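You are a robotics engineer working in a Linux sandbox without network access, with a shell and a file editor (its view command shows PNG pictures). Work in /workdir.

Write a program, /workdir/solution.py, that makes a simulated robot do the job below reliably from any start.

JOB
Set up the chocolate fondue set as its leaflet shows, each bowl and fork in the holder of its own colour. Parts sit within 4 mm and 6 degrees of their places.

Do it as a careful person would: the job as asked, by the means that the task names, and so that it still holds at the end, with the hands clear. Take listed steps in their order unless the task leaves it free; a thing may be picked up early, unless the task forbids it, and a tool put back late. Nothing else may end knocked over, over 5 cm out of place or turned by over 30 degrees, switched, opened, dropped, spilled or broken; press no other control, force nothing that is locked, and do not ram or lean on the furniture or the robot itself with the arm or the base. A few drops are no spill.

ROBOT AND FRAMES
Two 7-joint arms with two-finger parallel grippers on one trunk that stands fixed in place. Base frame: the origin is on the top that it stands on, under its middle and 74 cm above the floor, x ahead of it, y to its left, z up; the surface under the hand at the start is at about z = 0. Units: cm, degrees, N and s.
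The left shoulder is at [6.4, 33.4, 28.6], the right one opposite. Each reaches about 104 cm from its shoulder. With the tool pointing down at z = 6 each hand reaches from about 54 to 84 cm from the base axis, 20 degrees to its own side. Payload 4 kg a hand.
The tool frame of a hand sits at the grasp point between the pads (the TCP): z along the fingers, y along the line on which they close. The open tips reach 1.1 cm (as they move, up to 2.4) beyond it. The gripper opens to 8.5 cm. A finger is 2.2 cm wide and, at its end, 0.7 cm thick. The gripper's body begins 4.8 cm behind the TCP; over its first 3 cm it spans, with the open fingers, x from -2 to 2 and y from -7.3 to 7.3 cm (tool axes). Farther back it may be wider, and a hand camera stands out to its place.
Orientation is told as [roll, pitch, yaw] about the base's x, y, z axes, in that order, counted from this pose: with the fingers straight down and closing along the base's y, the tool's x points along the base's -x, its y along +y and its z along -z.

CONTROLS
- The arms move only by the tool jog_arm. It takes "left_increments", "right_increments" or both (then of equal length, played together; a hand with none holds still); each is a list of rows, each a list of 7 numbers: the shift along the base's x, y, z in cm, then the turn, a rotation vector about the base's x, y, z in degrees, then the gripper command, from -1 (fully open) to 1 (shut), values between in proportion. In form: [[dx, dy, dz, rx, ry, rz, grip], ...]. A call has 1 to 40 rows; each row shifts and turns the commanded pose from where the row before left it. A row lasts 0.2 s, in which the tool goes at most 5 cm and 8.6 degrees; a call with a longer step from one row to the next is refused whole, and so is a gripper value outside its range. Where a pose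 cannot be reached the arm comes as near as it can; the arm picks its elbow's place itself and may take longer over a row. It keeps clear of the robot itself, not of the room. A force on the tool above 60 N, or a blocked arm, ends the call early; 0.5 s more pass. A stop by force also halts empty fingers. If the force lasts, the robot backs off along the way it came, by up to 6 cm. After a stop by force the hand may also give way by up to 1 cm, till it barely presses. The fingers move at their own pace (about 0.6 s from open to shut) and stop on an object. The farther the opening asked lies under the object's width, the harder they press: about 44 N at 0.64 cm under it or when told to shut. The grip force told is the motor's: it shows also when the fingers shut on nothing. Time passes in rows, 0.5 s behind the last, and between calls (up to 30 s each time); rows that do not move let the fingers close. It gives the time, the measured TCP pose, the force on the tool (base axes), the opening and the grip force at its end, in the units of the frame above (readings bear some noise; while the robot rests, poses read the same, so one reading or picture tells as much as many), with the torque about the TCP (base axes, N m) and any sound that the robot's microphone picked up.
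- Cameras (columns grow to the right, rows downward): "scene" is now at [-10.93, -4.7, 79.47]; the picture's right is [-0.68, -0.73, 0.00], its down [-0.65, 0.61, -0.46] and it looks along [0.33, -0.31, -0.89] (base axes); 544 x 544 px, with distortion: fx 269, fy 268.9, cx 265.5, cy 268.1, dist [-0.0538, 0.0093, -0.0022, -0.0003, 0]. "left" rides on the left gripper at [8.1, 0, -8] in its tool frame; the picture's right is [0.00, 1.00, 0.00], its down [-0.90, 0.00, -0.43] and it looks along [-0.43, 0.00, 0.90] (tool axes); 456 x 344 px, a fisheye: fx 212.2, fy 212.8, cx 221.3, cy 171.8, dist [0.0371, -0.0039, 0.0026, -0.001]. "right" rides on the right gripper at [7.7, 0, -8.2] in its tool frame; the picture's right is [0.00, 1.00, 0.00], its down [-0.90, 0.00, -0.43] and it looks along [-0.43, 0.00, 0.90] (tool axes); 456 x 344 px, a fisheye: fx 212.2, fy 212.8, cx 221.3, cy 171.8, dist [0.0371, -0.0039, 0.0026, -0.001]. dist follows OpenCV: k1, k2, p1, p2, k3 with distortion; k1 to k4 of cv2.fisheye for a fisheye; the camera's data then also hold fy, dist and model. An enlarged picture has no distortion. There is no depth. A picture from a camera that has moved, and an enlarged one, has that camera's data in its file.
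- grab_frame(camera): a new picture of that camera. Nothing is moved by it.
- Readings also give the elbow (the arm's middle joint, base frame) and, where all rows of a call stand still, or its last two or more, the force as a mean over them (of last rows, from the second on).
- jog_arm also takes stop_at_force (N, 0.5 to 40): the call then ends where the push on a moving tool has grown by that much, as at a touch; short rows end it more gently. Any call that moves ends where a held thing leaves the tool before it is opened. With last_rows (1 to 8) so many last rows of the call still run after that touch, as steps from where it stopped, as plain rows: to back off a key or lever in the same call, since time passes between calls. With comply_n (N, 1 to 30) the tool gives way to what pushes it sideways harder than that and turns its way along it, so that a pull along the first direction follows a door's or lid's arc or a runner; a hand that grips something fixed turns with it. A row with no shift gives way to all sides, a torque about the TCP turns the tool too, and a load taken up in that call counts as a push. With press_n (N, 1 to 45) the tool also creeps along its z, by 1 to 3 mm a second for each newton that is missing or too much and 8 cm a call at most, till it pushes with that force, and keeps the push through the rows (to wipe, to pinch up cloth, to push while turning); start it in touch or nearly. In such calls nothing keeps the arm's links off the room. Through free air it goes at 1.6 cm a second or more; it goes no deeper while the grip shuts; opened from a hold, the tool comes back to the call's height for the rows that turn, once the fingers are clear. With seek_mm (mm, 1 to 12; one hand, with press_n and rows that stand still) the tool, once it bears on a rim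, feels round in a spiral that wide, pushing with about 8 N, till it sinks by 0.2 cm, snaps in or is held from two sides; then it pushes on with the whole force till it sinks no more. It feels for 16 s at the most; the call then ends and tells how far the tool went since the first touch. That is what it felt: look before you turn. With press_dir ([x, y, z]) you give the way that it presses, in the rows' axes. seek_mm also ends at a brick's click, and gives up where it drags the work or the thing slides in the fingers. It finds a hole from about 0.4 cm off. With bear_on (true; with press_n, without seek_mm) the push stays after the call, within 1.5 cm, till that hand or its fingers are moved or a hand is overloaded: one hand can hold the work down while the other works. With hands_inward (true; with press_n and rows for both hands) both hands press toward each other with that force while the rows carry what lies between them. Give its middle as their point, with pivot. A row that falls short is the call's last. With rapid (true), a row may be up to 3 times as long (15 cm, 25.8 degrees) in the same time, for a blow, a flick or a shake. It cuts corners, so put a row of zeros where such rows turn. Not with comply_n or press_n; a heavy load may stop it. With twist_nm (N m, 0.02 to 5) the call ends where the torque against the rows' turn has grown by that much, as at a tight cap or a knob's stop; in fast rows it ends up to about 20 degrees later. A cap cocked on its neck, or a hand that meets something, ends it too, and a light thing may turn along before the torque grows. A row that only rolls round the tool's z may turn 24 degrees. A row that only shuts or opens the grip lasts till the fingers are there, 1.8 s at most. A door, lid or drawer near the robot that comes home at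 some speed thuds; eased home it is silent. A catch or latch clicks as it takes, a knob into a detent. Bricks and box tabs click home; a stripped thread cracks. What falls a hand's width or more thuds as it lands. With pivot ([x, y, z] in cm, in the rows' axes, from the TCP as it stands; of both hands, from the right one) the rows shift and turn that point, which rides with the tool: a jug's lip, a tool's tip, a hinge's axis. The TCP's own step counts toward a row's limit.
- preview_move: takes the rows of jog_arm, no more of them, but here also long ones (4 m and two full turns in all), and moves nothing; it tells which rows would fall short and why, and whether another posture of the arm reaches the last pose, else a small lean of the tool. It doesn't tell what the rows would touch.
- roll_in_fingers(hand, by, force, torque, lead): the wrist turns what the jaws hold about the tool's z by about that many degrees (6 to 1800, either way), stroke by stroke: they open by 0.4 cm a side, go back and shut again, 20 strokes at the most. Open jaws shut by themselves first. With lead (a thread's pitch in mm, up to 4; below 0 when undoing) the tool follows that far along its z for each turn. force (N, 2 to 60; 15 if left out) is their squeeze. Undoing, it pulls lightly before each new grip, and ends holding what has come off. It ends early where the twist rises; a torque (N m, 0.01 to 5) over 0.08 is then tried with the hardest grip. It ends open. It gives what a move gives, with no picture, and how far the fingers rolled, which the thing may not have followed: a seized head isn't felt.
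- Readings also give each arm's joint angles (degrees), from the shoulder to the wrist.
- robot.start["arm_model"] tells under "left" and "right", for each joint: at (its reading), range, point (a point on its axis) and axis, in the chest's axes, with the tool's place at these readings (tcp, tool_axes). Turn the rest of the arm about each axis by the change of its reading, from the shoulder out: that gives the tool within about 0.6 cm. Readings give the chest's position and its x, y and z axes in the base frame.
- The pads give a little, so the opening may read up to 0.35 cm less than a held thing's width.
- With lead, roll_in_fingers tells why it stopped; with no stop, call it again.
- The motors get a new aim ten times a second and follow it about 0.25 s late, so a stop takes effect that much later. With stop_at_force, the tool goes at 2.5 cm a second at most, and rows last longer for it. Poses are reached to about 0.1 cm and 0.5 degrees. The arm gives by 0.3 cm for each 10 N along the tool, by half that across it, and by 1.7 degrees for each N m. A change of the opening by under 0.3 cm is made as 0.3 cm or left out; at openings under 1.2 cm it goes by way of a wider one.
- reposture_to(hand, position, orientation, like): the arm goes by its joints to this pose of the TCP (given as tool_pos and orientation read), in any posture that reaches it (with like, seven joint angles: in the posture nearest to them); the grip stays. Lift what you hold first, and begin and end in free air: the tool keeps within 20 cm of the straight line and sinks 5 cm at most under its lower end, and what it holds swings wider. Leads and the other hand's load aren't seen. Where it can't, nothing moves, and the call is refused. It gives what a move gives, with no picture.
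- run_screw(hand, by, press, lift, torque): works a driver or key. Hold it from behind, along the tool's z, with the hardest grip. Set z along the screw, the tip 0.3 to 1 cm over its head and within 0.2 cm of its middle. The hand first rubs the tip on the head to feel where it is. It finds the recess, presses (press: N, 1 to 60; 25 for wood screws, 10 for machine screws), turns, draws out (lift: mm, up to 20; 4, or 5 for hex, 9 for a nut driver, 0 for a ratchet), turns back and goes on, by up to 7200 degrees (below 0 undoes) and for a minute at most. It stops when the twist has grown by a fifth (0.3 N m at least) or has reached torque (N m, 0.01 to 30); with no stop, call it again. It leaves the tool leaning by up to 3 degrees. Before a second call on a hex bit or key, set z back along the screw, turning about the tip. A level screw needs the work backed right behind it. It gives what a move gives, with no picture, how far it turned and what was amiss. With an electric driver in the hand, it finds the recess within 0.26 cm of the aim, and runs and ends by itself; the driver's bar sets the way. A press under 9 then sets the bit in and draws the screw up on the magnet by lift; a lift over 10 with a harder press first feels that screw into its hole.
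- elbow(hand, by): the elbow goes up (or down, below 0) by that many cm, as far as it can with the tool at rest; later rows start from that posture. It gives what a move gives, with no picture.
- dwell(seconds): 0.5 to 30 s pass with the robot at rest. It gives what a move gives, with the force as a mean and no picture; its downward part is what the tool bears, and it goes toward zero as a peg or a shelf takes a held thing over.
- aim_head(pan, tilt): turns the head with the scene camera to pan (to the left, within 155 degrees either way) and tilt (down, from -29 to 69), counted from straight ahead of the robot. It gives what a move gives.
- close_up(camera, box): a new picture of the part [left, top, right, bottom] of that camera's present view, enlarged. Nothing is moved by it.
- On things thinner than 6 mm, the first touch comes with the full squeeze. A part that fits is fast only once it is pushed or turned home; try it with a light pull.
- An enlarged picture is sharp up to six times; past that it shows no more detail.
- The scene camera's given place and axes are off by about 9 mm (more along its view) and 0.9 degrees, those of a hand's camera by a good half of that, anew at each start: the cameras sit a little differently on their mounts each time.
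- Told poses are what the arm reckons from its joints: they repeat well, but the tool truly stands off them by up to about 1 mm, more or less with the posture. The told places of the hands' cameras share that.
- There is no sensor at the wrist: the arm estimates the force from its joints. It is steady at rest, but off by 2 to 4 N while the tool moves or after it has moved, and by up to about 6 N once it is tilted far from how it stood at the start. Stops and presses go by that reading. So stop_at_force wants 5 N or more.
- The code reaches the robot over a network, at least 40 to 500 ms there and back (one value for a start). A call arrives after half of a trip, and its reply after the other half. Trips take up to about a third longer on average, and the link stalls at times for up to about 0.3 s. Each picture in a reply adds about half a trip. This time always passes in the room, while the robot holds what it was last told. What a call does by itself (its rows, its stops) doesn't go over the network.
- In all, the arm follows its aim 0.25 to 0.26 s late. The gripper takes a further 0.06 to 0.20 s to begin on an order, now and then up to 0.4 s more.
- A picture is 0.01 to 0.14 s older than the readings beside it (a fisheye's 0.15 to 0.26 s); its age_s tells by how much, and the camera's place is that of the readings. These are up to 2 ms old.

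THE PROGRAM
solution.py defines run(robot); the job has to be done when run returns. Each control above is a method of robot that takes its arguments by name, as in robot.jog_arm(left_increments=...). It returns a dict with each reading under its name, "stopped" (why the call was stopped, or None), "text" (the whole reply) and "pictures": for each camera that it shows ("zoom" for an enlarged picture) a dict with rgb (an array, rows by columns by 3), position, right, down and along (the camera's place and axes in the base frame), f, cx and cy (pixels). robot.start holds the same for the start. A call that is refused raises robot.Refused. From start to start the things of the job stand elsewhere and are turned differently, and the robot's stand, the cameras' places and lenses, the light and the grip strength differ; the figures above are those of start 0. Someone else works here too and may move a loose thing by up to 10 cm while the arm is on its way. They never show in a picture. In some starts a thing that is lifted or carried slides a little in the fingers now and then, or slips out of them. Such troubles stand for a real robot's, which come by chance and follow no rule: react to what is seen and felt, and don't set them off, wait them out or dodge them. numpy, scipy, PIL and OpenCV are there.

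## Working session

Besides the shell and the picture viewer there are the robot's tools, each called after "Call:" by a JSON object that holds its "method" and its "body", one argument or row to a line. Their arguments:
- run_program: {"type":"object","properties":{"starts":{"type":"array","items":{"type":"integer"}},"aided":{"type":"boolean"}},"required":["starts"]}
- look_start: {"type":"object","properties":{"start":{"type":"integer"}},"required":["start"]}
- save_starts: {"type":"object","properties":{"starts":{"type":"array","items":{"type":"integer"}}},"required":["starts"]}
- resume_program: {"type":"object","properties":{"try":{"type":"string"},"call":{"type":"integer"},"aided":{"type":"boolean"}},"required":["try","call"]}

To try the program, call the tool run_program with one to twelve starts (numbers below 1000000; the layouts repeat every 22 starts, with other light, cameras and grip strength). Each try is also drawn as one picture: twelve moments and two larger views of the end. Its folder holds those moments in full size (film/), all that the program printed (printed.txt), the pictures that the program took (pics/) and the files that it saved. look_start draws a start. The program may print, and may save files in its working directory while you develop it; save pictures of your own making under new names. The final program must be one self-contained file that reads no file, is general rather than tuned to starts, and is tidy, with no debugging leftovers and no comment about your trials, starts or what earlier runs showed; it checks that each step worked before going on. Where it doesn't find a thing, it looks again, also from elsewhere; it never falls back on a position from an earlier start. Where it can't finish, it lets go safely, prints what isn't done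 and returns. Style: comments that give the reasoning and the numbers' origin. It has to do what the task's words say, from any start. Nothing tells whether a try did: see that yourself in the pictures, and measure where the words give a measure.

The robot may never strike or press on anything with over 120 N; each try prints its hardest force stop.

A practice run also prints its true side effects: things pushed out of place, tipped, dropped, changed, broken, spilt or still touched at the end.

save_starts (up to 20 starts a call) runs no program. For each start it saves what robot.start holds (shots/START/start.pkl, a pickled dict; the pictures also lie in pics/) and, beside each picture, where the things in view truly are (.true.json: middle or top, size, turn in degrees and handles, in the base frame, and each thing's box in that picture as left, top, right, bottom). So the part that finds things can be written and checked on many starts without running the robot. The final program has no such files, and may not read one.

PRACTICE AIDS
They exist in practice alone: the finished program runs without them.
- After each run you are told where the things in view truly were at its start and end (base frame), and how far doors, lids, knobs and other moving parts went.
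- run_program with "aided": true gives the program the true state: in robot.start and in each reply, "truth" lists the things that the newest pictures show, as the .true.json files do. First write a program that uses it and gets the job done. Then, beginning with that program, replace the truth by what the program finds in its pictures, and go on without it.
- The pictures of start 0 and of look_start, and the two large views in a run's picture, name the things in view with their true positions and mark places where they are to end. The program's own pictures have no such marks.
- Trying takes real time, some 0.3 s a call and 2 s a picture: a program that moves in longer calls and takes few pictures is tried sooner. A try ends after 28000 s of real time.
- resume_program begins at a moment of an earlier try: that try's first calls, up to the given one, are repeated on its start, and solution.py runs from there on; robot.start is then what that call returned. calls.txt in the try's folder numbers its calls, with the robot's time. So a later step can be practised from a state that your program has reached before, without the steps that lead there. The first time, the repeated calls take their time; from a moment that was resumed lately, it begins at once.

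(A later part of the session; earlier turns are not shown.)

```bash
cd /workdir; cat src/d_hand.py src/e_arm.py src/f_parts.py
```

```text
# ------------------------------------------------------------------------------- the arm and its hand

FULL_OPENING = 8.5
FINGERS_DOWN = np.diag([-1.0, 1.0, -1.0])
UPPER_ARM, FOREARM, HAND_LENGTH = 42.1, 31.4, 31.0    # from the arm model: joint to joint to TCP


def fingertip(opening):
    """How far the tips reach past the TCP: they swing on links of 5.75 cm, from 1.1 to 2.45."""
    return np.sqrt(5.75 ** 2 - (opening / 2 - 0.55) ** 2) - 3.3


def finger_solids(opening):
    """Pad, backing and links of both fingers, in the tool's frame."""
    h, tip = opening / 2, fingertip(opening)
    knuckle_y, knuckle_z = (np.interp(opening, (0, 2.1, 5.5, 8.5), v)
                            for v in ((5.0, 5.5, 6.0, 6.1), (-5.7, -6.3, -7.3, -8.2)))
    solids = []
    for s in (1, -1):
        solids += [block((-1.1, 1.1), (s * h, s * (h + 0.7)), (tip - 3.75, tip)),
                   block((-0.9, 0.9), (s * (h + 0.7), s * (h + 1.35)), (tip - 4.3, tip - 0.6)),
                   bar((0, s * (h + 1.0), tip - 4.1), (0, s * (h + 2.8), tip - 5.1), 1.4, 0.7),
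                   bar((0, s * (h + 2.4), tip - 4.9), (0, s * knuckle_y, knuckle_z), 1.4, 0.7),
                   bar((0, s * knuckle_y, knuckle_z), (0, s * 3.1, -8.4), 1.4, 0.7),
                   bar((0, s * (h + 0.7), tip - 4.4), (0, s * 1.3, -7.5), 1.95, 0.6)]
    return solids


HAND_BODY = [block((-2, 2), (-2.5, 2.5), (-8, -4.8)), block((-2, 2), (-4, 4), (-9.5, -7)),
             drum(3.9, -17, -8.5), drum(4.7, -HAND_LENGTH - 4, -17),
             block((-5.1, -2.8), (-1.6, 1.6), (-11.5, -7.9)),
             block((3.7, 9.7), (-1.5, 1.5), (-12, -7.7)),      # the camera on its stalk
             block((3.5, 7.8), (-4.5, 4.5), (-16.3, -13))]
FOREARM_POINTS = drum(4.7, 0, FOREARM).skin(4.0)


@lru_cache(maxsize=None)
def hand_points(opening):
    return np.vstack([s.skin(1.1) for s in finger_solids(opening)] + [s.skin(2.0) for s in HAND_BODY])


def fixed_solids(shoulder):
    """The arm's own column and shoulder, and the mast of the scene camera."""
    x, y, z = shoulder
    return [drum(4.7, 0, z - 8, x, y), drum(6.0, z - 8, z + 6, x, y),
            drum(5.2, 0, 6), block((-5, 7.5), (-4, 4), (3, 12)), bar((3, 0, 8), (-9, 0, 78), 4.0)]


def camera_pose(picture):
    u, _, v = np.linalg.svd(np.array([picture['right'], picture['down'], picture['along']], float).T)
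    return Pose(picture['position'], u @ v)


def tool_pose(readings, hand='right'):
    R = Rotation.from_euler('xyz', readings[hand + '_orientation'], degrees=True).as_matrix()
    return Pose(readings[hand + '_tool_pos'], R @ FINGERS_DOWN)


def level(tool):
    """Upright axes with y along the tool's closing line."""
    return turn(z=heading(tool.R[:, 1]) - 90)


def leaning(yaw, tilt):
    """The tool's turn: tilt leans the fingers about their closing line, the way the camera looks."""
    return turn(z=yaw) @ turn(y=-tilt) @ FINGERS_DOWN


class Setback(Exception):
    """A step did not work out; the part is looked for and the step is tried again."""


class Arm:
    """The right arm with its gripper and camera. It reaches the whole set alone."""

    def __init__(self, robot):
        start = robot.start
        self.robot, self.readings, self.lens = robot, start, start['pictures']['right']
        self.aim, self.opening = tool_pose(start), FULL_OPENING
        joints = np.array(start['arm_model']['right']['point'])
        self.shoulder = np.r_[joints[0, :2], joints[1, 2]] + start['chest position']
        self.fixed = fixed_solids(self.shoulder)
        self.told_mounts = [self.aim.inverse() @ camera_pose(self.lens)]
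        self.seat, self.white = Pose(), None    # the camera's offset from its told place; the table's colour

    # ---- reach

    def posture(self, tool):
        """Elbow and wrist with the elbow up, and the wrist's distance, bend and roll."""
        wrist = tool.p - HAND_LENGTH * tool.axis
        out = wrist - self.shoulder
        far = np.linalg.norm(out)
        along = (UPPER_ARM ** 2 - FOREARM ** 2 + far ** 2) / (2 * far)
        rise = np.sqrt(max(UPPER_ARM ** 2 - along ** 2, 0))
        elbow = self.shoulder + along * unit(out) + rise * unit(UP - out * out[2] / far ** 2)
        hinge = np.cross(tool.axis, wrist - elbow) @ tool.R
        roll = np.degrees(np.arctan2(-hinge[0], hinge[1]))
        return elbow, wrist, far, angle_between(wrist - elbow, tool.axis), roll

    def strain(self, tool):
        """0 for an easy pose, 1 or more at the limits.

        The elbow folds to a wrist distance of 24.3 cm and stretches to 73; the wrist bends by 117
        degrees, is singular when straight, and rolls by 175, of which the elbow's swivel takes 30.
        The elbow would meet the wall behind the table at x = -17, and it may swivel 6 cm that way.
        """
        elbow, wrist, far, bend, roll = self.posture(tool)
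        return max((29 - far) / 3.5, (far - 65) / 6, (22 - bend) / 12, (bend - 100) / 10, (abs(roll) - 110) / 35,
                   (20 - np.linalg.norm((wrist - self.shoulder)[:2])) / 6, (-5 - elbow[0]) / 4, 0)

    def body(self, tool, opening, load=np.zeros((0, 3))):
        """Points on the hand, on its load and round the forearm."""
        elbow, wrist = self.posture(tool)[:2]
        forearm = Pose(wrist, swing(UP, elbow - wrist)) @ FOREARM_POINTS
        return np.vstack([tool @ hand_points(opening), tool @ load, forearm])

    def polar(self, tool):
        """A pose as (radius, azimuth, height, yaw) round the arm's column, and its lean.

        The yaw counts from the camera being outside, where the last joint is in mid range.
        """
        out = tool.p - self.shoulder
        facing = heading(tool.R[:, 1]) - 90
        place = np.array([np.hypot(*out[:2]), heading(out), tool.p[2], wrap(facing - heading(out) - 180)])
        return place, turn(z=-facing) @ tool.R

    def from_polar(self, place, lean):
        radius, azimuth, height, yaw = place
        return Pose(turn(z=azimuth) @ (radius, 0, height) + self.shoulder * (1, 1, 0),
                    turn(z=azimuth + yaw + 180) @ lean)

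    def arch(self, end, height, bulge, upright):
        """A way that rises to a height, swings round the column that much farther out, and sinks."""
        (a, lean_a), (b, lean_b) = self.polar(self.aim), self.polar(end)
        roll = self.readings['right_joint angles'][6]
        a[3] = roll + wrap(a[3] - roll)
        tops = [(np.array([v[0] + bulge, v[1], max(height, v[2]), v[3]]), FINGERS_DOWN if upright else lean)
                for v, lean in ((a, lean_a), (b, lean_b))]
        corners = [(a, lean_a), *tops, (b, lean_b)]
        path = [self.aim]
        for (u, lean_u), (v, lean_v) in zip(corners, corners[1:]):
            lean = turn_vector(lean_v @ lean_u.T)
            dr, da, dz, dyaw = v - u
            length = np.linalg.norm([dr, np.radians(da) * max(u[0], v[0]), dz])
            count = int(np.ceil(max(length / 2.5, abs(da + dyaw) / 8, np.linalg.norm(lean) / 5) - 1e-6))
            path += [self.from_polar(u + s * (v - u), turn(*s * lean) @ lean_u)
                     for s in np.arange(1, count + 1) / max(count, 1)]
        return path

    def route(self, end, solids, opening, load=np.zeros((0, 3))):
        """The lowest and shortest arch to a pose that keeps 2 cm from everything, or else 1 cm."""
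        def room(path):
            return gaps(np.vstack([self.body(tool, opening, load) for tool in path]), solids, 2.0)

        allowed = max(1, self.strain(self.aim), self.strain(end)) + 0.05
        # Loose things may have been moved meanwhile, so the empty hand passes over the tallest, the
        # pot. A load is carried low and 7 cm inside the table's edge, where a fall does least harm.
        floor = max(min(self.aim.p[2], end.p[2]), 0 if len(load) else 10)
        farthest = max(40, self.aim.p[0] + 1, end.p[0] + 1) if len(load) else np.inf
        arches = grid(np.arange(0, 45 - floor, 2.0), np.arange(-12, 25, 4.0), (0, 10))
        arches = arches[np.argsort(np.abs(arches) @ (2, 1, 1), kind='stable')]
        at_ends = room([self.aim, end])
        for margin in (2.0, 1.0):
            for rise, bulge, upright in arches:
                path = self.arch(end, floor + rise, bulge, upright)
                if (all(tool.p[0] <= farthest and self.strain(tool) <= allowed for tool in path)
                        and (room(path) >= np.minimum(margin, at_ends) - 0.3).all()):
                    return path
        raise Setback('there is no free way')

    # ---- moving

    def jog(self, rows, **options):
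        """Run rows of shift and turn; False if they ended early."""
        grip = 1 - 2 * self.opening / FULL_OPENING
        for first in range(0, len(rows), 40):
            self.readings = self.robot.jog_arm(
                right_increments=[[*map(float, row), grip] for row in rows[first:first + 40]], **options)
            if self.readings['stopped'] or 'out of reach' in self.readings['text']:
                self.aim = self.tool
                return False
        return True

    @property
    def tool(self):
        return tool_pose(self.readings)

    def follow(self, path, pace=3.5, **options):
        """Run along poses at up to pace cm a row, easing in and out; False if it ended early."""
        path = [self.aim, *path]
        efforts = [max(np.linalg.norm(b.p - a.p) / pace, np.linalg.norm(turn_vector(b.R @ a.R.T)) / (2 * pace))
                   for a, b in zip(path, path[1:])]
        marks = np.cumsum([0, *efforts]) + 1e-9 * np.arange(len(path))
        ease = max(1.0, pace)    # rows to full speed, which makes 25 cm/s2
        speeds = np.ones(1)
        while speeds.sum() < marks[-1]:
            steps = np.arange(1, len(speeds) + 2)
            speeds = np.minimum(1, np.minimum(steps, steps[::-1]) / ease)
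        rows, last = [], self.aim
        for at in np.interp(np.cumsum(speeds) / speeds.sum() * marks[-1], marks, np.arange(len(path))):
            i = min(int(at), len(path) - 2)
            pose = between(path[i], path[i + 1], at - i)
            rows.append(np.r_[pose.p - last.p, turn_vector(pose.R @ last.R.T)])
            last = pose
        self.aim = path[-1]
        return self.jog(rows, **options)

    def move(self, *path, pace=2.0):
        if not self.follow(path, pace):
            raise Setback(self.readings['stopped'] or 'the arm fell short')

    def traverse(self, path, pace):
        """Follow a route in legs of 70 degrees, since the elbow sags sideways in a long swing."""
        swung = abs(self.polar(path[-1])[0][1] - self.polar(path[0])[0][1])
        for leg in np.array_split(path, 1 + swung // 70):
            self.move(*leg, pace=pace)
            for _ in range(5):    # 0.8 cm under its top, the elbow has swivelled by 15 to 20 degrees
                if self.posture(self.aim)[0][2] - self.readings['right_elbow'][2] > 0.8:
                    self.readings = self.robot.elbow(hand='right', by=20)

    def feel(self, end, pace):
        """Go on a straight line till something is touched; False if it was.

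        The force reading errs by up to 4 N in motion, so 7 N is the lightest sure touch.
        """
        return self.follow([end], pace, stop_at_force=7)

    def set_opening(self, opening):
        self.opening = float(np.clip(opening, 0, FULL_OPENING))
        self.jog([np.zeros(6)])

    @property
    def width(self):
        return self.readings['right_grip_width']

    # ---- looking

    @property
    def told_mount(self):
        """The camera's told place on the tool; single readings scatter by 0.1 degrees."""
        mean = Rotation.from_matrix([mount.R for mount in self.told_mounts]).mean()
        return Pose(np.mean([mount.p for mount in self.told_mounts], 0), mean.as_matrix())

    def box_round(self, points):
        """The square of the fisheye picture that holds the points."""
        local = (self.aim @ self.told_mount @ self.seat).inverse() @ points
        angle = np.arctan2(np.hypot(local[:, 0], local[:, 1]), local[:, 2])
        bent = angle * np.polyval([*self.lens['dist'][::-1], 1], angle ** 2)
        pixels = unit(local[:, :2]) * bent[:, None] * self.lens['f'] + (self.lens['cx'], self.lens['cy'])
        size = np.array(self.lens['rgb'].shape[1::-1])
        size[1] = min(size[1], 280)    # lower down there is only the hand
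        low, high = np.clip(pixels.min(0), 0, size), np.clip(pixels.max(0), 0, size)
        half = np.clip((high - low).max() / 2, 40, 140)    # sharp to six times, undistorted to 90 degrees
        middle = np.clip((low + high) / 2, half, size - half)
        return [int(v) for v in (*middle - half, *middle + half)]

    def look(self, *regions):
        """A view of each set of points; None stands for the wide view past the fingers."""
        # The arm creeps on after a move, and a picture is 0.25 s older than its told pose.
        self.readings = self.robot.dwell(seconds=0.8)
        views = []
        for points in regions:
            box = [int(self.lens['cx']) - 140, 0, int(self.lens['cx']) + 140, 250]
            reply = self.robot.close_up(camera='right', box=box if points is None else self.box_round(points))
            picture = reply['pictures']['zoom']
            told = camera_pose(picture)
            self.told_mounts.append(self.tool.inverse() @ told)
            tool = told @ self.told_mount.inverse()
            screens = [tool @ solid.grown(0.2) for solid in finger_solids(self.width)] + self.fixed
            views.append(View(picture, told @ self.seat, tool, screens, self.white))
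        return views


def park_left_arm(robot):
    """Swing the left arm about its own column till it points straight ahead, out of the way."""
    start = robot.start
    axis = np.array(start['arm_model']['left']['point'][0]) + start['chest position']
    out = (np.array(start['left_tool_pos']) - axis) * (1, 1, 0)
    count = int(abs(heading(out)) / 3.5) + 1    # 3.5 degrees keep a row under 5 cm at full reach
    step = -heading(out) / count
    places = [turn(z=i * step) @ out for i in range(count + 1)]
    robot.jog_arm(left_increments=[[*map(float, b - a), 0, 0, float(step), -1] for a, b in zip(places, places[1:])])


# ------------------------------------------------------------------------------- parts and their grips

# A way to hold a part: outer and inner radius of the wall between the fingers (inner 0: across the
# whole part), the heights of the fingertips and of the wall's top, and the most the hand may lean.
Hold = namedtuple('Hold', 'outer inner low top tilt')
# tool: its pose in the part's frame; kind: the same for grips that differ only by the part's symmetry.
Grip = namedtuple('Grip', 'tool width cost kind')


def pinch(hold, tilt, side=0):
    """The tool's pose for a hold on an upright part, closing along y, and the width that it holds."""
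    # The piece of a leaning pad that is below the top reaches this far each way from the pad's
    # lowest corner; the part is centred on it. A pad is 2.2 cm wide.
    lean, bite, sign = np.radians(abs(tilt)), hold.top - hold.low, np.sign(tilt) or 1
    ahead, behind = min(2.2 * np.cos(lean), bite / (np.tan(lean) + 1e-9)), bite * np.tan(lean)
    width = 2 * hold.outer
    if hold.inner:    # the flat inner pad spans a chord of the wall
        width = hold.outer - np.sqrt(hold.inner ** 2 - (ahead + behind) ** 2 / 4)
    corner = np.array([sign * (behind - ahead) / 2, side * (hold.outer - width / 2), hold.low])
    R = leaning(0, tilt)
    return Pose(corner - R @ (1.1 * sign, 0, fingertip(width)), R), round(width, 1)


class Thing:
    def __init__(self, name, shape):
        self.name, self.shape, self.pose = name, shape, None

    @property
    def solids(self):
        return [self.pose @ solid for solid in self.shape.solids] if self.pose else []

    @property
    def middle(self):
        return self.solids[0].pose.p

    def bounds(self, margin=0.0):
        return np.vstack([solid.grown(margin).skin(10) for solid in self.solids])


class Part(Thing):
    """seat: its place on the board; depth: how far it sinks in there; on: the part that carries it."""

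    def __init__(self, name, shape, holds, seat, depth, on=None, slot=None):
        super().__init__(name, shape)
        self.holds, self.seat, self.depth, self.on = holds, Pose(seat), depth, on
        self.slot = slot    # its pose in the rack, while it stands there
        self.rest = None    # its measured pose on the board, once it is seated
        self.play = IN_RACK if slot else ON_TABLE
        self.radius = shape.solids[0].half[0]
        self.is_rod, self.can_lie = self.radius < 1, 2 * self.radius < FULL_OPENING
        self.skin = np.vstack([solid.skin(1.0) for solid in shape.solids])

    @property
    def lift(self):
        """Straight up, far enough to leave a socket or tube."""
        return (self.depth + 2.0) * UP

    def standing_grips(self):
        for rank, hold in enumerate(self.holds):
            for tilt, side in grid(span(hold.tilt, 5), (1, -1) if hold.inner else (0,)):
                tool, width = pinch(hold, tilt, side)
                for azimuth in range(0, 360, 10):
                    turned = spun(azimuth) @ tool
                    if self.shape is not POT or abs(heading(turned.p)) > 50:    # clear of the handle
                        kind = rank, tilt, side, azimuth % (self.shape.symmetry or 10)
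                        yield Grip(turned, width, rank + (tilt / 25) ** 2, kind)

    def lying_grips(self, pose):
        """Grips across a fallen part. A hand that leans by 45 degrees can stand it up in one turn."""
        hold = self.holds[0]
        heights = np.linspace(hold.low + 0.3, hold.top - 0.4, 3)
        # The tips pass the part's axis by 0.9 cm, or by 0.45 on a rod that lies flat.
        for kind in product(heights, (0.9, 0.45), range(0, 360, 30), span(55, 5)):
            height, bite, yaw, tilt = kind
            tool, width = pinch(Hold(hold.outer, 0, -bite, 0, tilt), tilt)
            tool = pose.inverse() @ Pose(pose @ (height * UP), turn(z=heading(pose.axis) + yaw)) @ tool
            if abs(tool.R[2, 1]) < 0.1:
                yield Grip(tool, width, (tilt / 25) ** 2 + (angle_between(tool.axis, -UP) / 25) ** 2 - bite, kind)

    def grips(self, pose):
        """The ways to take the part at a pose, the plainest first."""
        grips = []
        if angle_between(pose.axis, UP) < 40:
            grips = self.standing_grips()
        elif self.can_lie:
            grips = self.lying_grips(pose)
        # The hand comes straight down, so the fingers must close about level. A rod must not point
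        # away from the camera, or its lower end would be hidden.
        return sorted((grip for grip in grips if abs(pose.R[2] @ grip.tool.R[:, 1]) < 0.17
                       and not (self.is_rod and grip.tool.R[2, 0] > 0.01)), key=lambda grip: grip.cost)


def leaflet_steps():
    """The parts in the leaflet's order. The fingertips stay 0.25 cm or more above each holder's rim."""
    cup = Part('burner cup', CUP, [Hold(2.4, 0, 0.75, 2.1, 45)], (0, 0, BOARD_TOP), 0.5)
    light = Part('tea light', TEA_LIGHT, [Hold(1.9, 0, 0.8, 1.55, 40)], (0, 0, BOARD_TOP + 1.4), 0.7)
    legs = [Part(f'leg {i + 1}', LEG, [Hold(0.6, 0, 4.5, 7.5, 45)], (*LEG_SOCKETS[i], BOARD_TOP), 1.8,
                 slot=RACK_LEGS[i]) for i in range(3)]
    ring = Part('pot ring', RING, [Hold(6.4, 3.5, 0.35, 1.8, 25)], (0, 0, 7.9), 1.2)
    # Beside the column and the ring there is room only for a hand that holds the bowl by its wall.
    bowls = [Part(f'{colour} bowl', BOWLS[colour], [Hold(2.7, 0, 1.1, 3.2, 45), Hold(2.7, 2.4, 1.5, 3.2, 40)],
                  (*place, BOARD_TOP), 0.6) for colour, place in BOWL_HOLDERS.items()]
    pot = Part('pot', POT, [Hold(5.2, 4.8, 4.0, 6.6, 30)], (0, 0, 9.1), 0.6, ring)
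    lid = Part('lid', LID, [Hold(1.2, 0, 2.2, 3.6, 30)], (0, 0, 15.1), 0.6, pot)
    forks = [Part(f'{colour} fork', FORKS[colour], [Hold(0.6, 0, 12.2, 15.5, 45)], (*place, BOARD_TOP), 6.0,
                  slot=RACK_FORKS[colour]) for colour, place in FORK_TUBES.items()]
    return [cup, light, *legs, ring, *bowls, pot, lid, *forks]
```

```bash
cd /workdir; cat src/g_scene.py src/h_job.py
```

```text
# ------------------------------------------------------------------------- knowing where things are

TABLE = block((-50, 100), (-150, 100), (-5, 0))
WORK_AREA = (-8, 50), (-92, 14)    # the right arm's share of the table, in x and y
# Azimuths, radius and height of the hand on two arcs round its column, from which it sees all that.
ARCS = ((-65, -32, 0, 32, 65), 36, 40), ((50, 17, -17, -50, -80), 42, 30)


class Scene:
    """The things of the set, and the moves and looks that find and measure them."""

    def __init__(self, robot):
        self.arm, self.parts = Arm(robot), leaflet_steps()
        self.board, self.leaflet = Thing('board', BOARD), Thing('leaflet', LEAFLET)
        self.rack = Thing('rack', rack_shape())
        self.things = [self.board, self.leaflet, self.rack, *self.parts]
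        # Room that unknown things may fill: at first the whole table, as high as the forks stand.
        self.unknown = block((-5, 50), (-95, 20), (0, 17))
        self.load = self.grip = self.held = None    # the part in the hand, how it was taken, how it sits now

    def solids(self, *but):
        return [solid for thing in self.things if thing not in but for solid in thing.solids]

    def obstacles(self, *but):
        return [TABLE, self.unknown, *self.arm.fixed, *self.solids(self.load, *but)]

    # ---- moving about

    def awkwardness(self, tools, opening, solids):
        """What speaks against the hand being at these poses: strain and tight gaps. inf rules out."""
        strain = max(self.arm.strain(tool) for tool in tools)
        if strain >= 1 or any(abs(self.arm.polar(tool)[0][3]) > 155 for tool in tools):
            return np.inf
        room = gaps(np.vstack([self.arm.body(tool, opening) for tool in tools]), solids, 2.0)
        # The table is known exactly, so coming near it costs nothing.
        return np.inf if room.min() < 0.1 else 3 * strain ** 2 + ((2.0 - room[1:]) ** 4).sum() / 4

    def travel(self, end):
        if self.load:
            self.arm.traverse(self.arm.route(end, self.obstacles(), self.grip.width, self.held @ self.load.skin), 2.0)
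        else:
            self.arm.traverse(self.arm.route(end, self.obstacles(), self.arm.opening), 3.5)

    def views_of(self, target, distance, yaws, region=None):
        """Look at a point from that far, as near as may be to each of the yaws (see Arm.polar)."""
        mount, solids, views = self.arm.told_mount, self.obstacles(), []
        ahead = mount @ (distance * unit(np.array([0, -0.15, 1])))    # above the fingers in the picture
        azimuth = heading(target - self.arm.shoulder)
        for yaw in yaws:
            best = np.inf, None
            for change, tilt in grid(span(180, 15), span(30, 10)):
                R = leaning(azimuth + 180 + yaw + change, tilt)
                tool = Pose(target - R @ ahead, R)
                eye = (tool @ mount).p
                # A thing in the line of sight or a like earlier view makes a place worth less.
                cost = abs(change) / 60 + abs(tilt) / 40 + sum(np.linalg.norm(eye - v.camera.p) < 8 for v in views)
                if cost < best[0] and all(solid.entry(eye, target) > 1 for solid in self.arm.fixed):
                    cost += 2 * any(solid.entry(eye, target) < 1 - 3 / distance for solid in solids)
                    best = cheapest(best, (cost + self.awkwardness([tool], FULL_OPENING, solids), tool))
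            if best[1]:
                self.travel(best[1])
                views += self.arm.look(region)
        return views

    def sweep(self, azimuths, radius, height):
        views = []
        for azimuth in azimuths:
            self.travel(self.arm.from_polar((radius, azimuth, height, 0), FINGERS_DOWN))
            views += self.arm.look(None)
        return views

    # ---- finding

    def room_at(self, places, *but):
        """How far each place is from the nearest thing."""
        room = np.full(len(places), np.inf)
        for solid in self.solids(*but) + self.arm.fixed:
            room = np.minimum(room, solid.distance(places))
        return room

    def riders(self, thing):
        """The parts that stand in the rack or on the board, with their poses there."""
        poses = [(part, part.slot if thing is self.rack else part.rest) for part in self.parts]
        return [(part, pose) for part, pose in poses if pose and thing in (self.rack, self.board)]

    def set_pose(self, thing, pose):
        thing.pose = pose
        for part, local in self.riders(thing):
            part.pose = pose @ local

    def find_standing(self, thing, views, area=WORK_AREA):
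        """Find a thing that stands on the table."""
        riders = self.riders(thing)
        family = [thing] + [part for part, _ in riders]
        shape = rack_shape([(slot, part.shape) for part, slot in riders]) if thing is self.rack else thing.shape
        places = grid(*(np.arange(*ends, 0.4) for ends in area), [0])
        found = search(shape, places[self.room_at(places + 0.4 * UP, *family) > 1], views, self.solids(*family))
        # Parts reach a merit of 0.45 to 0.85 and look-alikes 0.25. The board and the rack, whose
        # many thin edges blur in wide views, reach 0.25 and have no look-alikes.
        if not found or found[0][0] < (0.33 if thing in self.parts else 0.13):
            return False
        self.set_pose(thing, found[0][1])
        return True

    def find_fallen(self, part, views, area):
        """Find a part that may lie anyhow, on the table or on other things, and prove it from near by."""
        places = grid(*(np.arange(*ends, 0.4) for ends in area), np.arange(0.6, 18, 0.8))
        room = self.room_at(places, part)
        borne = np.minimum(room, places[:, 2]) < part.shape.solids[0].half.max() + part.depth
        for merit, pose in search_fallen(part.shape, places[borne & (room > 0.2)], views, self.solids(part))[:3]:
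            if merit > 0.2:
                part.pose, part.play = pose, FALLEN
                near = self.views_of(part.middle, 23, (-60, 60), part.bounds(2.0))
                if near and self.measure(part, near, ROUGHLY_KNOWN) > 0.55:
                    if colour_match(part.shape, [part.pose], near, self.solids(part))[0] > 0.4:
                        return True
                part.pose = None
        return False

    def look_for(self, thing, find, near=None):
        """Look round the place where a thing last was, then over the whole table, till find succeeds."""
        views = []
        if near is not None:
            views = self.views_of(near * (1, 1, 0), 34, (-70, 0, 70))
            if find(thing, views, [np.clip((at - 20, at + 20), *ends) for at, ends in zip(near, WORK_AREA)]):
                return
        for arc in ARCS[::-1]:
            views += self.sweep(*arc)
            if find(thing, views, WORK_AREA):
                return
        raise Setback(f'the {thing.name} was not found')

    def balance_white(self, views):
        """The table top is the greyest third of what lies at its height."""
        table = grid(np.arange(5, 45, 2.0), np.arange(-75, 0, 2.0), [0])
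        colours = np.vstack([view.sample(view.rgb, view.project(table))[view.shows(table)] for view in views])
        greyness = colours.min(1) / (colours.max(1) + 0.1)
        self.arm.white = np.median(colours[greyness > np.percentile(greyness, 67)], 0)
        for view in views:
            view.white = self.arm.white

    def calibrate(self, views):
        """Fit the camera's true seat to the board, seen with the hand turned different ways."""
        views += self.views_of(self.board.pose @ (BOARD_TOP * UP), 36, (70, 0, -70), self.board.bounds(1.5))
        told = views[0].camera
        self.board.pose, share = fit(BOARD, self.board.pose, views, [], UPRIGHT,
                                     reaches=(14, 10, 7, 5, 3, 2), seat_spread=(0.7,) * 6)
        if share < 0.4:
            raise Setback('the pictures do not agree on the board')
        self.arm.seat = self.arm.seat @ told.inverse() @ views[0].camera

    def survey(self):
        """Find the whole set before anything is touched."""
        views = self.sweep(*ARCS[0])
        self.balance_white(views)
        if not self.find_standing(self.board, views):
            self.look_for(self.board, self.find_standing)
        self.calibrate(views)
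        # The leaflet stands behind the arm's column; it matters only as an obstacle.
        behind, steps = Pose((-2, -40, 0)), grid(span(6, 0.6), span(30, 0.6), [0], [0], [0], [0])
        (_, step), = edge_matches(LEAFLET, behind, steps, behind, views, [], 0.8)
        pose, share = fit(LEAFLET, behind.nudged(step, behind), views, [], UPRIGHT, reaches=(6, 4, 2.5))
        self.leaflet.pose = pose if share > 0.5 else None
        # Large things first, as they hide small ones; a tea light can pass for the cup, but not the reverse.
        for thing in [self.rack] + [part for part in self.parts[::-1] if not part.slot]:
            if not self.find_standing(thing, views):
                self.look_for(thing, self.find_standing)
        # Other people's things begin left of the set; they are up to 14 cm high.
        edge = max(thing.bounds()[:, 1].max() for thing in (self.board, self.rack, *self.parts))
        self.unknown = block((8, 50), (edge + 2.5, 60), (0, 14))

    # ---- measuring

    def measure(self, thing, views, play):
        """Set a thing's pose right from views; returns the share of its outline that was seen there."""
        if not thing.shape.symmetry:
            play = play._replace(search=play.search[:5] + (0,))
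        pose, share = locate(thing.shape, thing.pose, views, self.solids(thing), play, Pose(thing.middle))
        if share > SEEN:
            self.set_pose(thing, pose)
        return share

    def measure_board(self, views):
        self.set_pose(self.board, Pose(self.board.pose.p * (1, 1, 0), turn(z=heading(self.board.pose.R[:, 0]))))
        return self.measure(self.board, views, ON_TABLE._replace(search=(0.6, 0.6, 0, 0, 0, 0)))

    def measure_load(self, views):
        """Measure the part in the fingers, where it may have slid or swung about the closing line."""
        part, tool = self.load, views[0].tool
        pads = Pose(tool @ (0, 0, fingertip(self.grip.width) - 1), level(tool))
        pose, share = locate(part.shape, tool @ self.held, views, self.solids(part), IN_FINGERS, pads)
        if share > SEEN:
            self.held = tool.inverse() @ pose
        part.pose = tool @ self.held
        return share


# ------------------------------------------------------------------------------------------ the job

SPARE = 1.8        # the fingers come in this much wider than the part
STAND_OFF = 7.0    # from this far above, the camera sees the part past the fingers
# The holders' chamfers catch an error of 0.2 cm. After a miss the part is measured anew and then
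# offered beside the aim, most of all along x, the line of sight, where the camera measures worst.
OFFERS = (0, 0), (0, 0), (0.25, 0), (-0.25, 0), (0, 0.2), (0, -0.2), (0.45, 0), (-0.45, 0)
# The hand's favoured yaw in each attempt at a part, so that a setback is not met the same way again.
ATTEMPT_YAWS = 0, 0, 70, -70, 0, 120, -120, 0


class Job(Scene):
    favoured_yaw = 0

    # ---- choosing how to hold a part

    def goal(self, part):
        """Where the part is to be: on its seat, centred on the part that carries it."""
        shift = (part.on.rest.p - part.on.seat.p) * (1, 1, 0) if part.on and part.on.rest else 0
        return self.board.pose @ part.seat.shifted(shift)

    def ease_of(self, part, tool, opening, solids):
        """The awkwardness of going straight down to a pose and up again."""
        heights = np.linspace(0, max(STAND_OFF, part.lift[2]), 4)
        cost = self.awkwardness([tool.shifted(height * UP) for height in heights], opening, solids)
        return cost + abs(self.arm.polar(tool)[0][3] - self.favoured_yaw) / 200

    def best_placing(self, part, held, width):
        """(cost, tool pose) of the easiest way to hold the part at its goal."""
        solids = self.obstacles(part)
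        tools = [self.goal(part) @ spun(angle) @ held.inverse() for angle in range(0, 360, part.shape.symmetry or 10)]
        return cheapest(*((self.ease_of(part, tool, width + 1, solids), tool) for tool in tools))

    def best_grip(self, part, pose, with_placing=True):
        """(cost, grip) of the grip that is easiest at both ends.

        One that takes the part but has no room at the goal is the last resort: the part is then
        set aside and taken anew.
        """
        solids, placings, best = self.obstacles(part), {}, (np.inf, None)
        for grip in part.grips(pose):
            if grip.cost + placings.get(grip.kind, 0) < best[0]:
                cost = grip.cost + self.ease_of(part, pose @ grip.tool, grip.width + SPARE, solids)
                if with_placing and cost < best[0] and grip.kind not in placings:
                    placings[grip.kind] = min(50, self.best_placing(part, grip.tool.inverse(), grip.width)[0])
                best = cheapest(best, (cost + placings.get(grip.kind, 0), grip))
        return best

    # ---- taking a part

    @property
    def holding(self):
        return self.load and self.arm.width > self.grip.width / 2

    def take(self, part):
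        arm, (cost, grip) = self.arm, self.best_grip(part, part.pose)
        if part.shape is LEG and angle_between(part.pose.axis, UP) > 40:    # both its ends are alike
            flipped = part.pose @ Pose(2 * LEG.solids[0].pose.p, turn(x=180))
            cost, grip, part.pose = cheapest((cost, grip, part.pose), (*self.best_grip(part, flipped), flipped))
        if not grip:
            raise Setback('there is no room to take it')
        arm.opening = grip.width + SPARE
        self.travel((part.pose @ grip.tool).shifted(STAND_OFF * UP))
        views = arm.look(part.bounds(1.5))
        if self.measure(part, views, part.play) < WELL_SEEN:
            raise Setback('it is not where it was')
        tool = part.pose @ grip.tool
        arm.move(tool.shifted((arm.aim.p[2] - tool.p[2]) * UP))
        # A lying rod leaves 0.6 cm under its axis, so the tips feel for what it lies on.
        deeper = 0.3 if part.is_rod and part.play is FALLEN else 0
        if not arm.feel(tool.shifted(-deeper * UP), 0.5):
            if arm.tool.p[2] - tool.p[2] > deeper:
                raise Setback('the fingers met something')
            arm.move(arm.tool.shifted(0.15 * UP))
        # Someone may have moved it meanwhile, so the last look has to show it by itself.
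        views += arm.look(part.bounds(1.0))
        settled = part.play._replace(search=(0,) * 6)
        if self.measure(part, views[1:], settled) < SEEN or self.measure(part, views, settled) < WELL_SEEN:
            raise Setback('it is not where it was')
        arm.set_opening(0)
        if abs(arm.width - grip.width) > min(0.5, 0.6 * grip.width):
            raise Setback('the fingers did not close on it')
        # Closing centres the part and lays its axis along the pads.
        seen = views[1].tool.inverse() @ part.pose
        self.held = Pose(seen.p, swing(seen.axis, seen.axis * (1, 0, 1)) @ seen.R)
        self.held.p[1] = grip.tool.inverse().p[1]
        self.load, self.grip, part.slot = part, grip, None
        arm.move(arm.aim.shifted(part.lift), pace=1.0)

    # ---- setting it in

    def errors(self, part):
        """How far the part is from its goal: sideways at the holder's mouth, up, in tilt and in turn."""
        off = self.goal(part).inverse() @ part.pose
        step = part.shape.symmetry
        twist = abs(wrap(heading(off.R[:, 0]) * 360 / step) * step / 360) if step else 0
        return np.hypot(*(off @ (part.depth * UP))[:2]), off.p[2], angle_between(off.axis, UP), twist

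    def check_seat(self, part):
        """Note whether the part, as last measured, sits within the 4 mm and 6 degrees."""
        sideways, up, tilt, twist = self.errors(part)
        # A part that is perched on its holder has one side raised by the holder's depth, 0.5 cm or
        # more. A fork leans in its tube, which puts it up to 0.25 cm farther aside.
        raised = abs(up) + part.radius * np.sin(np.radians(tilt))
        seated = sideways < 0.4 + 0.04 * part.depth and raised < 0.4 and max(tilt, twist) < 6
        part.rest = self.board.pose.inverse() @ part.pose if seated else None
        return seated

    def aligned(self, part, tool):
        """The tool pose nearest to the given one that holds the part at its goal."""
        goal, now = self.goal(part), tool @ self.held
        angle = heading(goal.R.T @ swing(now.axis, goal.axis) @ now.R[:, 0])
        step = part.shape.symmetry
        return goal @ spun(step * round(angle / step) if step else angle) @ self.held.inverse()

    def hover(self, part, height):
        """Bring the part that high over its goal; returns the tool pose that would seat it.

        The part and the board are measured from one place, so that the camera's errors cancel.
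        """
        for _ in range(4):
            cost, tool = self.best_placing(part, self.held, self.grip.width)
            if cost == np.inf:
                raise Setback('there is no room to set it in as it is held')
            self.travel(tool.shifted(height * UP))
            part.pose = self.arm.aim @ self.held
            views = self.arm.look(part.bounds(1.5), None)
            if not self.holding or self.measure_load(views[:1]) < SEEN:
                raise Setback('it is not seen in the fingers')
            if self.measure_board(views) < SEEN:
                self.look_for(self.board, self.find_standing, self.board.middle)
                continue
            sideways, _, tilt, _ = self.errors(part)
            if sideways < 0.6 and tilt < 3:
                return self.aligned(part, views[0].tool)
        raise Setback('it does not come over its holder')

    def let_go(self):
        self.arm.set_opening(self.arm.width + 1.0)
        self.load = None
        self.arm.move(self.arm.aim.shifted(STAND_OFF * UP), pace=1.5)

    def put(self, part):
        arm, height = self.arm, part.depth + 3.5
        for offer in OFFERS:
            tool = self.hover(part, height)
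            tool = tool.shifted(level(tool) @ (*offer, 0))
            arm.move(tool.shifted(height * UP), tool.shifted((part.depth + 1.0) * UP), pace=1.0)
            arm.feel(tool.shifted(-0.2 * UP), 0.25)
            part.pose = arm.tool @ self.held
            if self.errors(part)[1] < 0.25:    # on a rim it would stop 0.5 cm or more higher
                break
            arm.move(tool.shifted(height * UP), pace=1.0)
        else:
            raise Setback('it does not go in')
        part.pose = self.aligned(part, arm.tool) @ self.held
        self.let_go()
        views = arm.look(part.bounds(1.5), None)
        self.measure_board(views)
        if self.measure(part, views[:1], IN_SEAT) < SEEN or not self.check_seat(part):
            raise Setback('it does not sit right')

    # ---- after a setback

    def best_resting(self, part, slants):
        """(cost, tool pose) that lays the held part on free table, where it is best taken anew."""
        places = grid(np.arange(4, 39, 3.0), np.arange(-80, self.unknown.pose.p[1] - self.unknown.half[1], 3.0), [0])
        room, roomy = self.room_at(places + UP, part), []
        while len(roomy) < 8:
            roomy.append(places[room.argmax()])
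            room[np.linalg.norm(places - roomy[-1], axis=1) < 8] = 0
        solids, best = self.obstacles(), (np.inf, None)
        closing_along_y = turn(z=90 - heading(self.held.R[1]))
        for place, yaw, slant in product(roomy, range(0, 360, 30), slants):
            R = turn(z=yaw) @ turn(y=slant) @ closing_along_y
            points = part.skin @ R.T
            pose = Pose(place - (*points.mean(0)[:2], points[:, 2].min()), R)
            tool = pose @ self.held.inverse()
            if gaps(pose @ part.skin, solids[1:], 1.5).min() >= 1.5:
                cost = self.ease_of(part, tool, self.grip.width + 1, solids)
                if cost < best[0]:
                    best = cheapest(best, (cost + self.best_grip(part, pose, False)[0], tool))
        return best

    def set_aside(self, part):
        """Lay the held part on the table: upright, else on its side, else as flat as the hand allows."""
        options = [(0,)] * (not part.is_rod) + [(slant, -slant) for slant in (90, 75, 60)] * bool(part.can_lie)
        tool = next(filter(None, (self.best_resting(part, slants)[1] for slants in options)), None)
        if tool:
            self.travel(tool.shifted(4 * UP))
        # The part may sit otherwise than is thought, so it is let go only where it is felt to rest.
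        lowest = (self.arm.aim @ self.held @ part.skin)[:, 2].min()
        self.arm.feel(self.arm.aim.shifted(-(lowest + 1) * UP), 0.3)
        part.pose = self.arm.tool @ self.held
        self.let_go()

    def free_hand(self, part):
        """Leave the hand empty, open and above everything."""
        arm = self.arm
        if self.holding:
            self.set_aside(part)
        elif self.load:
            part.pose, self.load = arm.tool @ self.held, None
        arm.set_opening(max(arm.opening, arm.width + 1.0))
        arm.follow([arm.aim.shifted(max(20 - arm.aim.p[2], 0.1) * UP)], 2.0)
        arm.set_opening(FULL_OPENING)

    def find_again(self, part, trust_rack):
        near = part.middle if part.pose else None
        if part.slot and trust_rack:
            self.look_for(self.rack, self.find_standing, self.rack.middle)
        else:
            part.pose = part.slot = part.rest = None
            self.look_for(part, self.find_fallen, near)

    # ---- the whole

    def settle(self, part, lost=False):
        """Get a part onto its seat from wherever it is; False if every attempt failed."""
        for attempt, self.favoured_yaw in enumerate(ATTEMPT_YAWS):
            try:
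                if attempt or lost:
                    self.free_hand(part)
                    self.find_again(part, trust_rack=attempt < 2)
                if not self.check_seat(part):
                    self.take(part)
                    self.put(part)
                return True
            except Setback as setback:
                print(f'{part.name}: {setback}')
        self.free_hand(part)
        return False

    def inspect(self):
        """Look the finished set over; returns the parts that are not seen on their seats.

        The others are hidden under the pot and the lid, which would not sit right without them.
        """
        whole = np.vstack([thing.bounds(1.0) for thing in (self.board, *self.parts)])
        views = self.views_of(self.board.pose @ (8 * UP), 34, (-70, 0, 70), whole)
        self.measure_board(views)
        exposed = [part for part in self.parts if part.name.endswith(('bowl', 'lid', 'fork'))]
        return [part for part in exposed if self.measure(part, views, IN_SEAT) < SEEN or not self.check_seat(part)]

    def work(self):
        for attempt in range(3):
            try:
                self.survey()
                break
            except Setback as setback:
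                print(f'survey: {setback}')
        else:
            return
        # The leaflet's order binds, so the work ends at a part that cannot be seated.
        if all(self.settle(part) for part in self.parts):
            for part in self.inspect():
                self.settle(part, lost=True)


def run(robot):
    job = Job(robot)
    try:
        park_left_arm(robot)
        job.work()
    except (Setback, robot.Refused) as reason:
        print(f'stopped: {reason}')
    missing = [part.name for part in job.parts if not part.rest]
    print('Not done: ' + ', '.join(missing) if missing else 'The fondue set is set up.')
```

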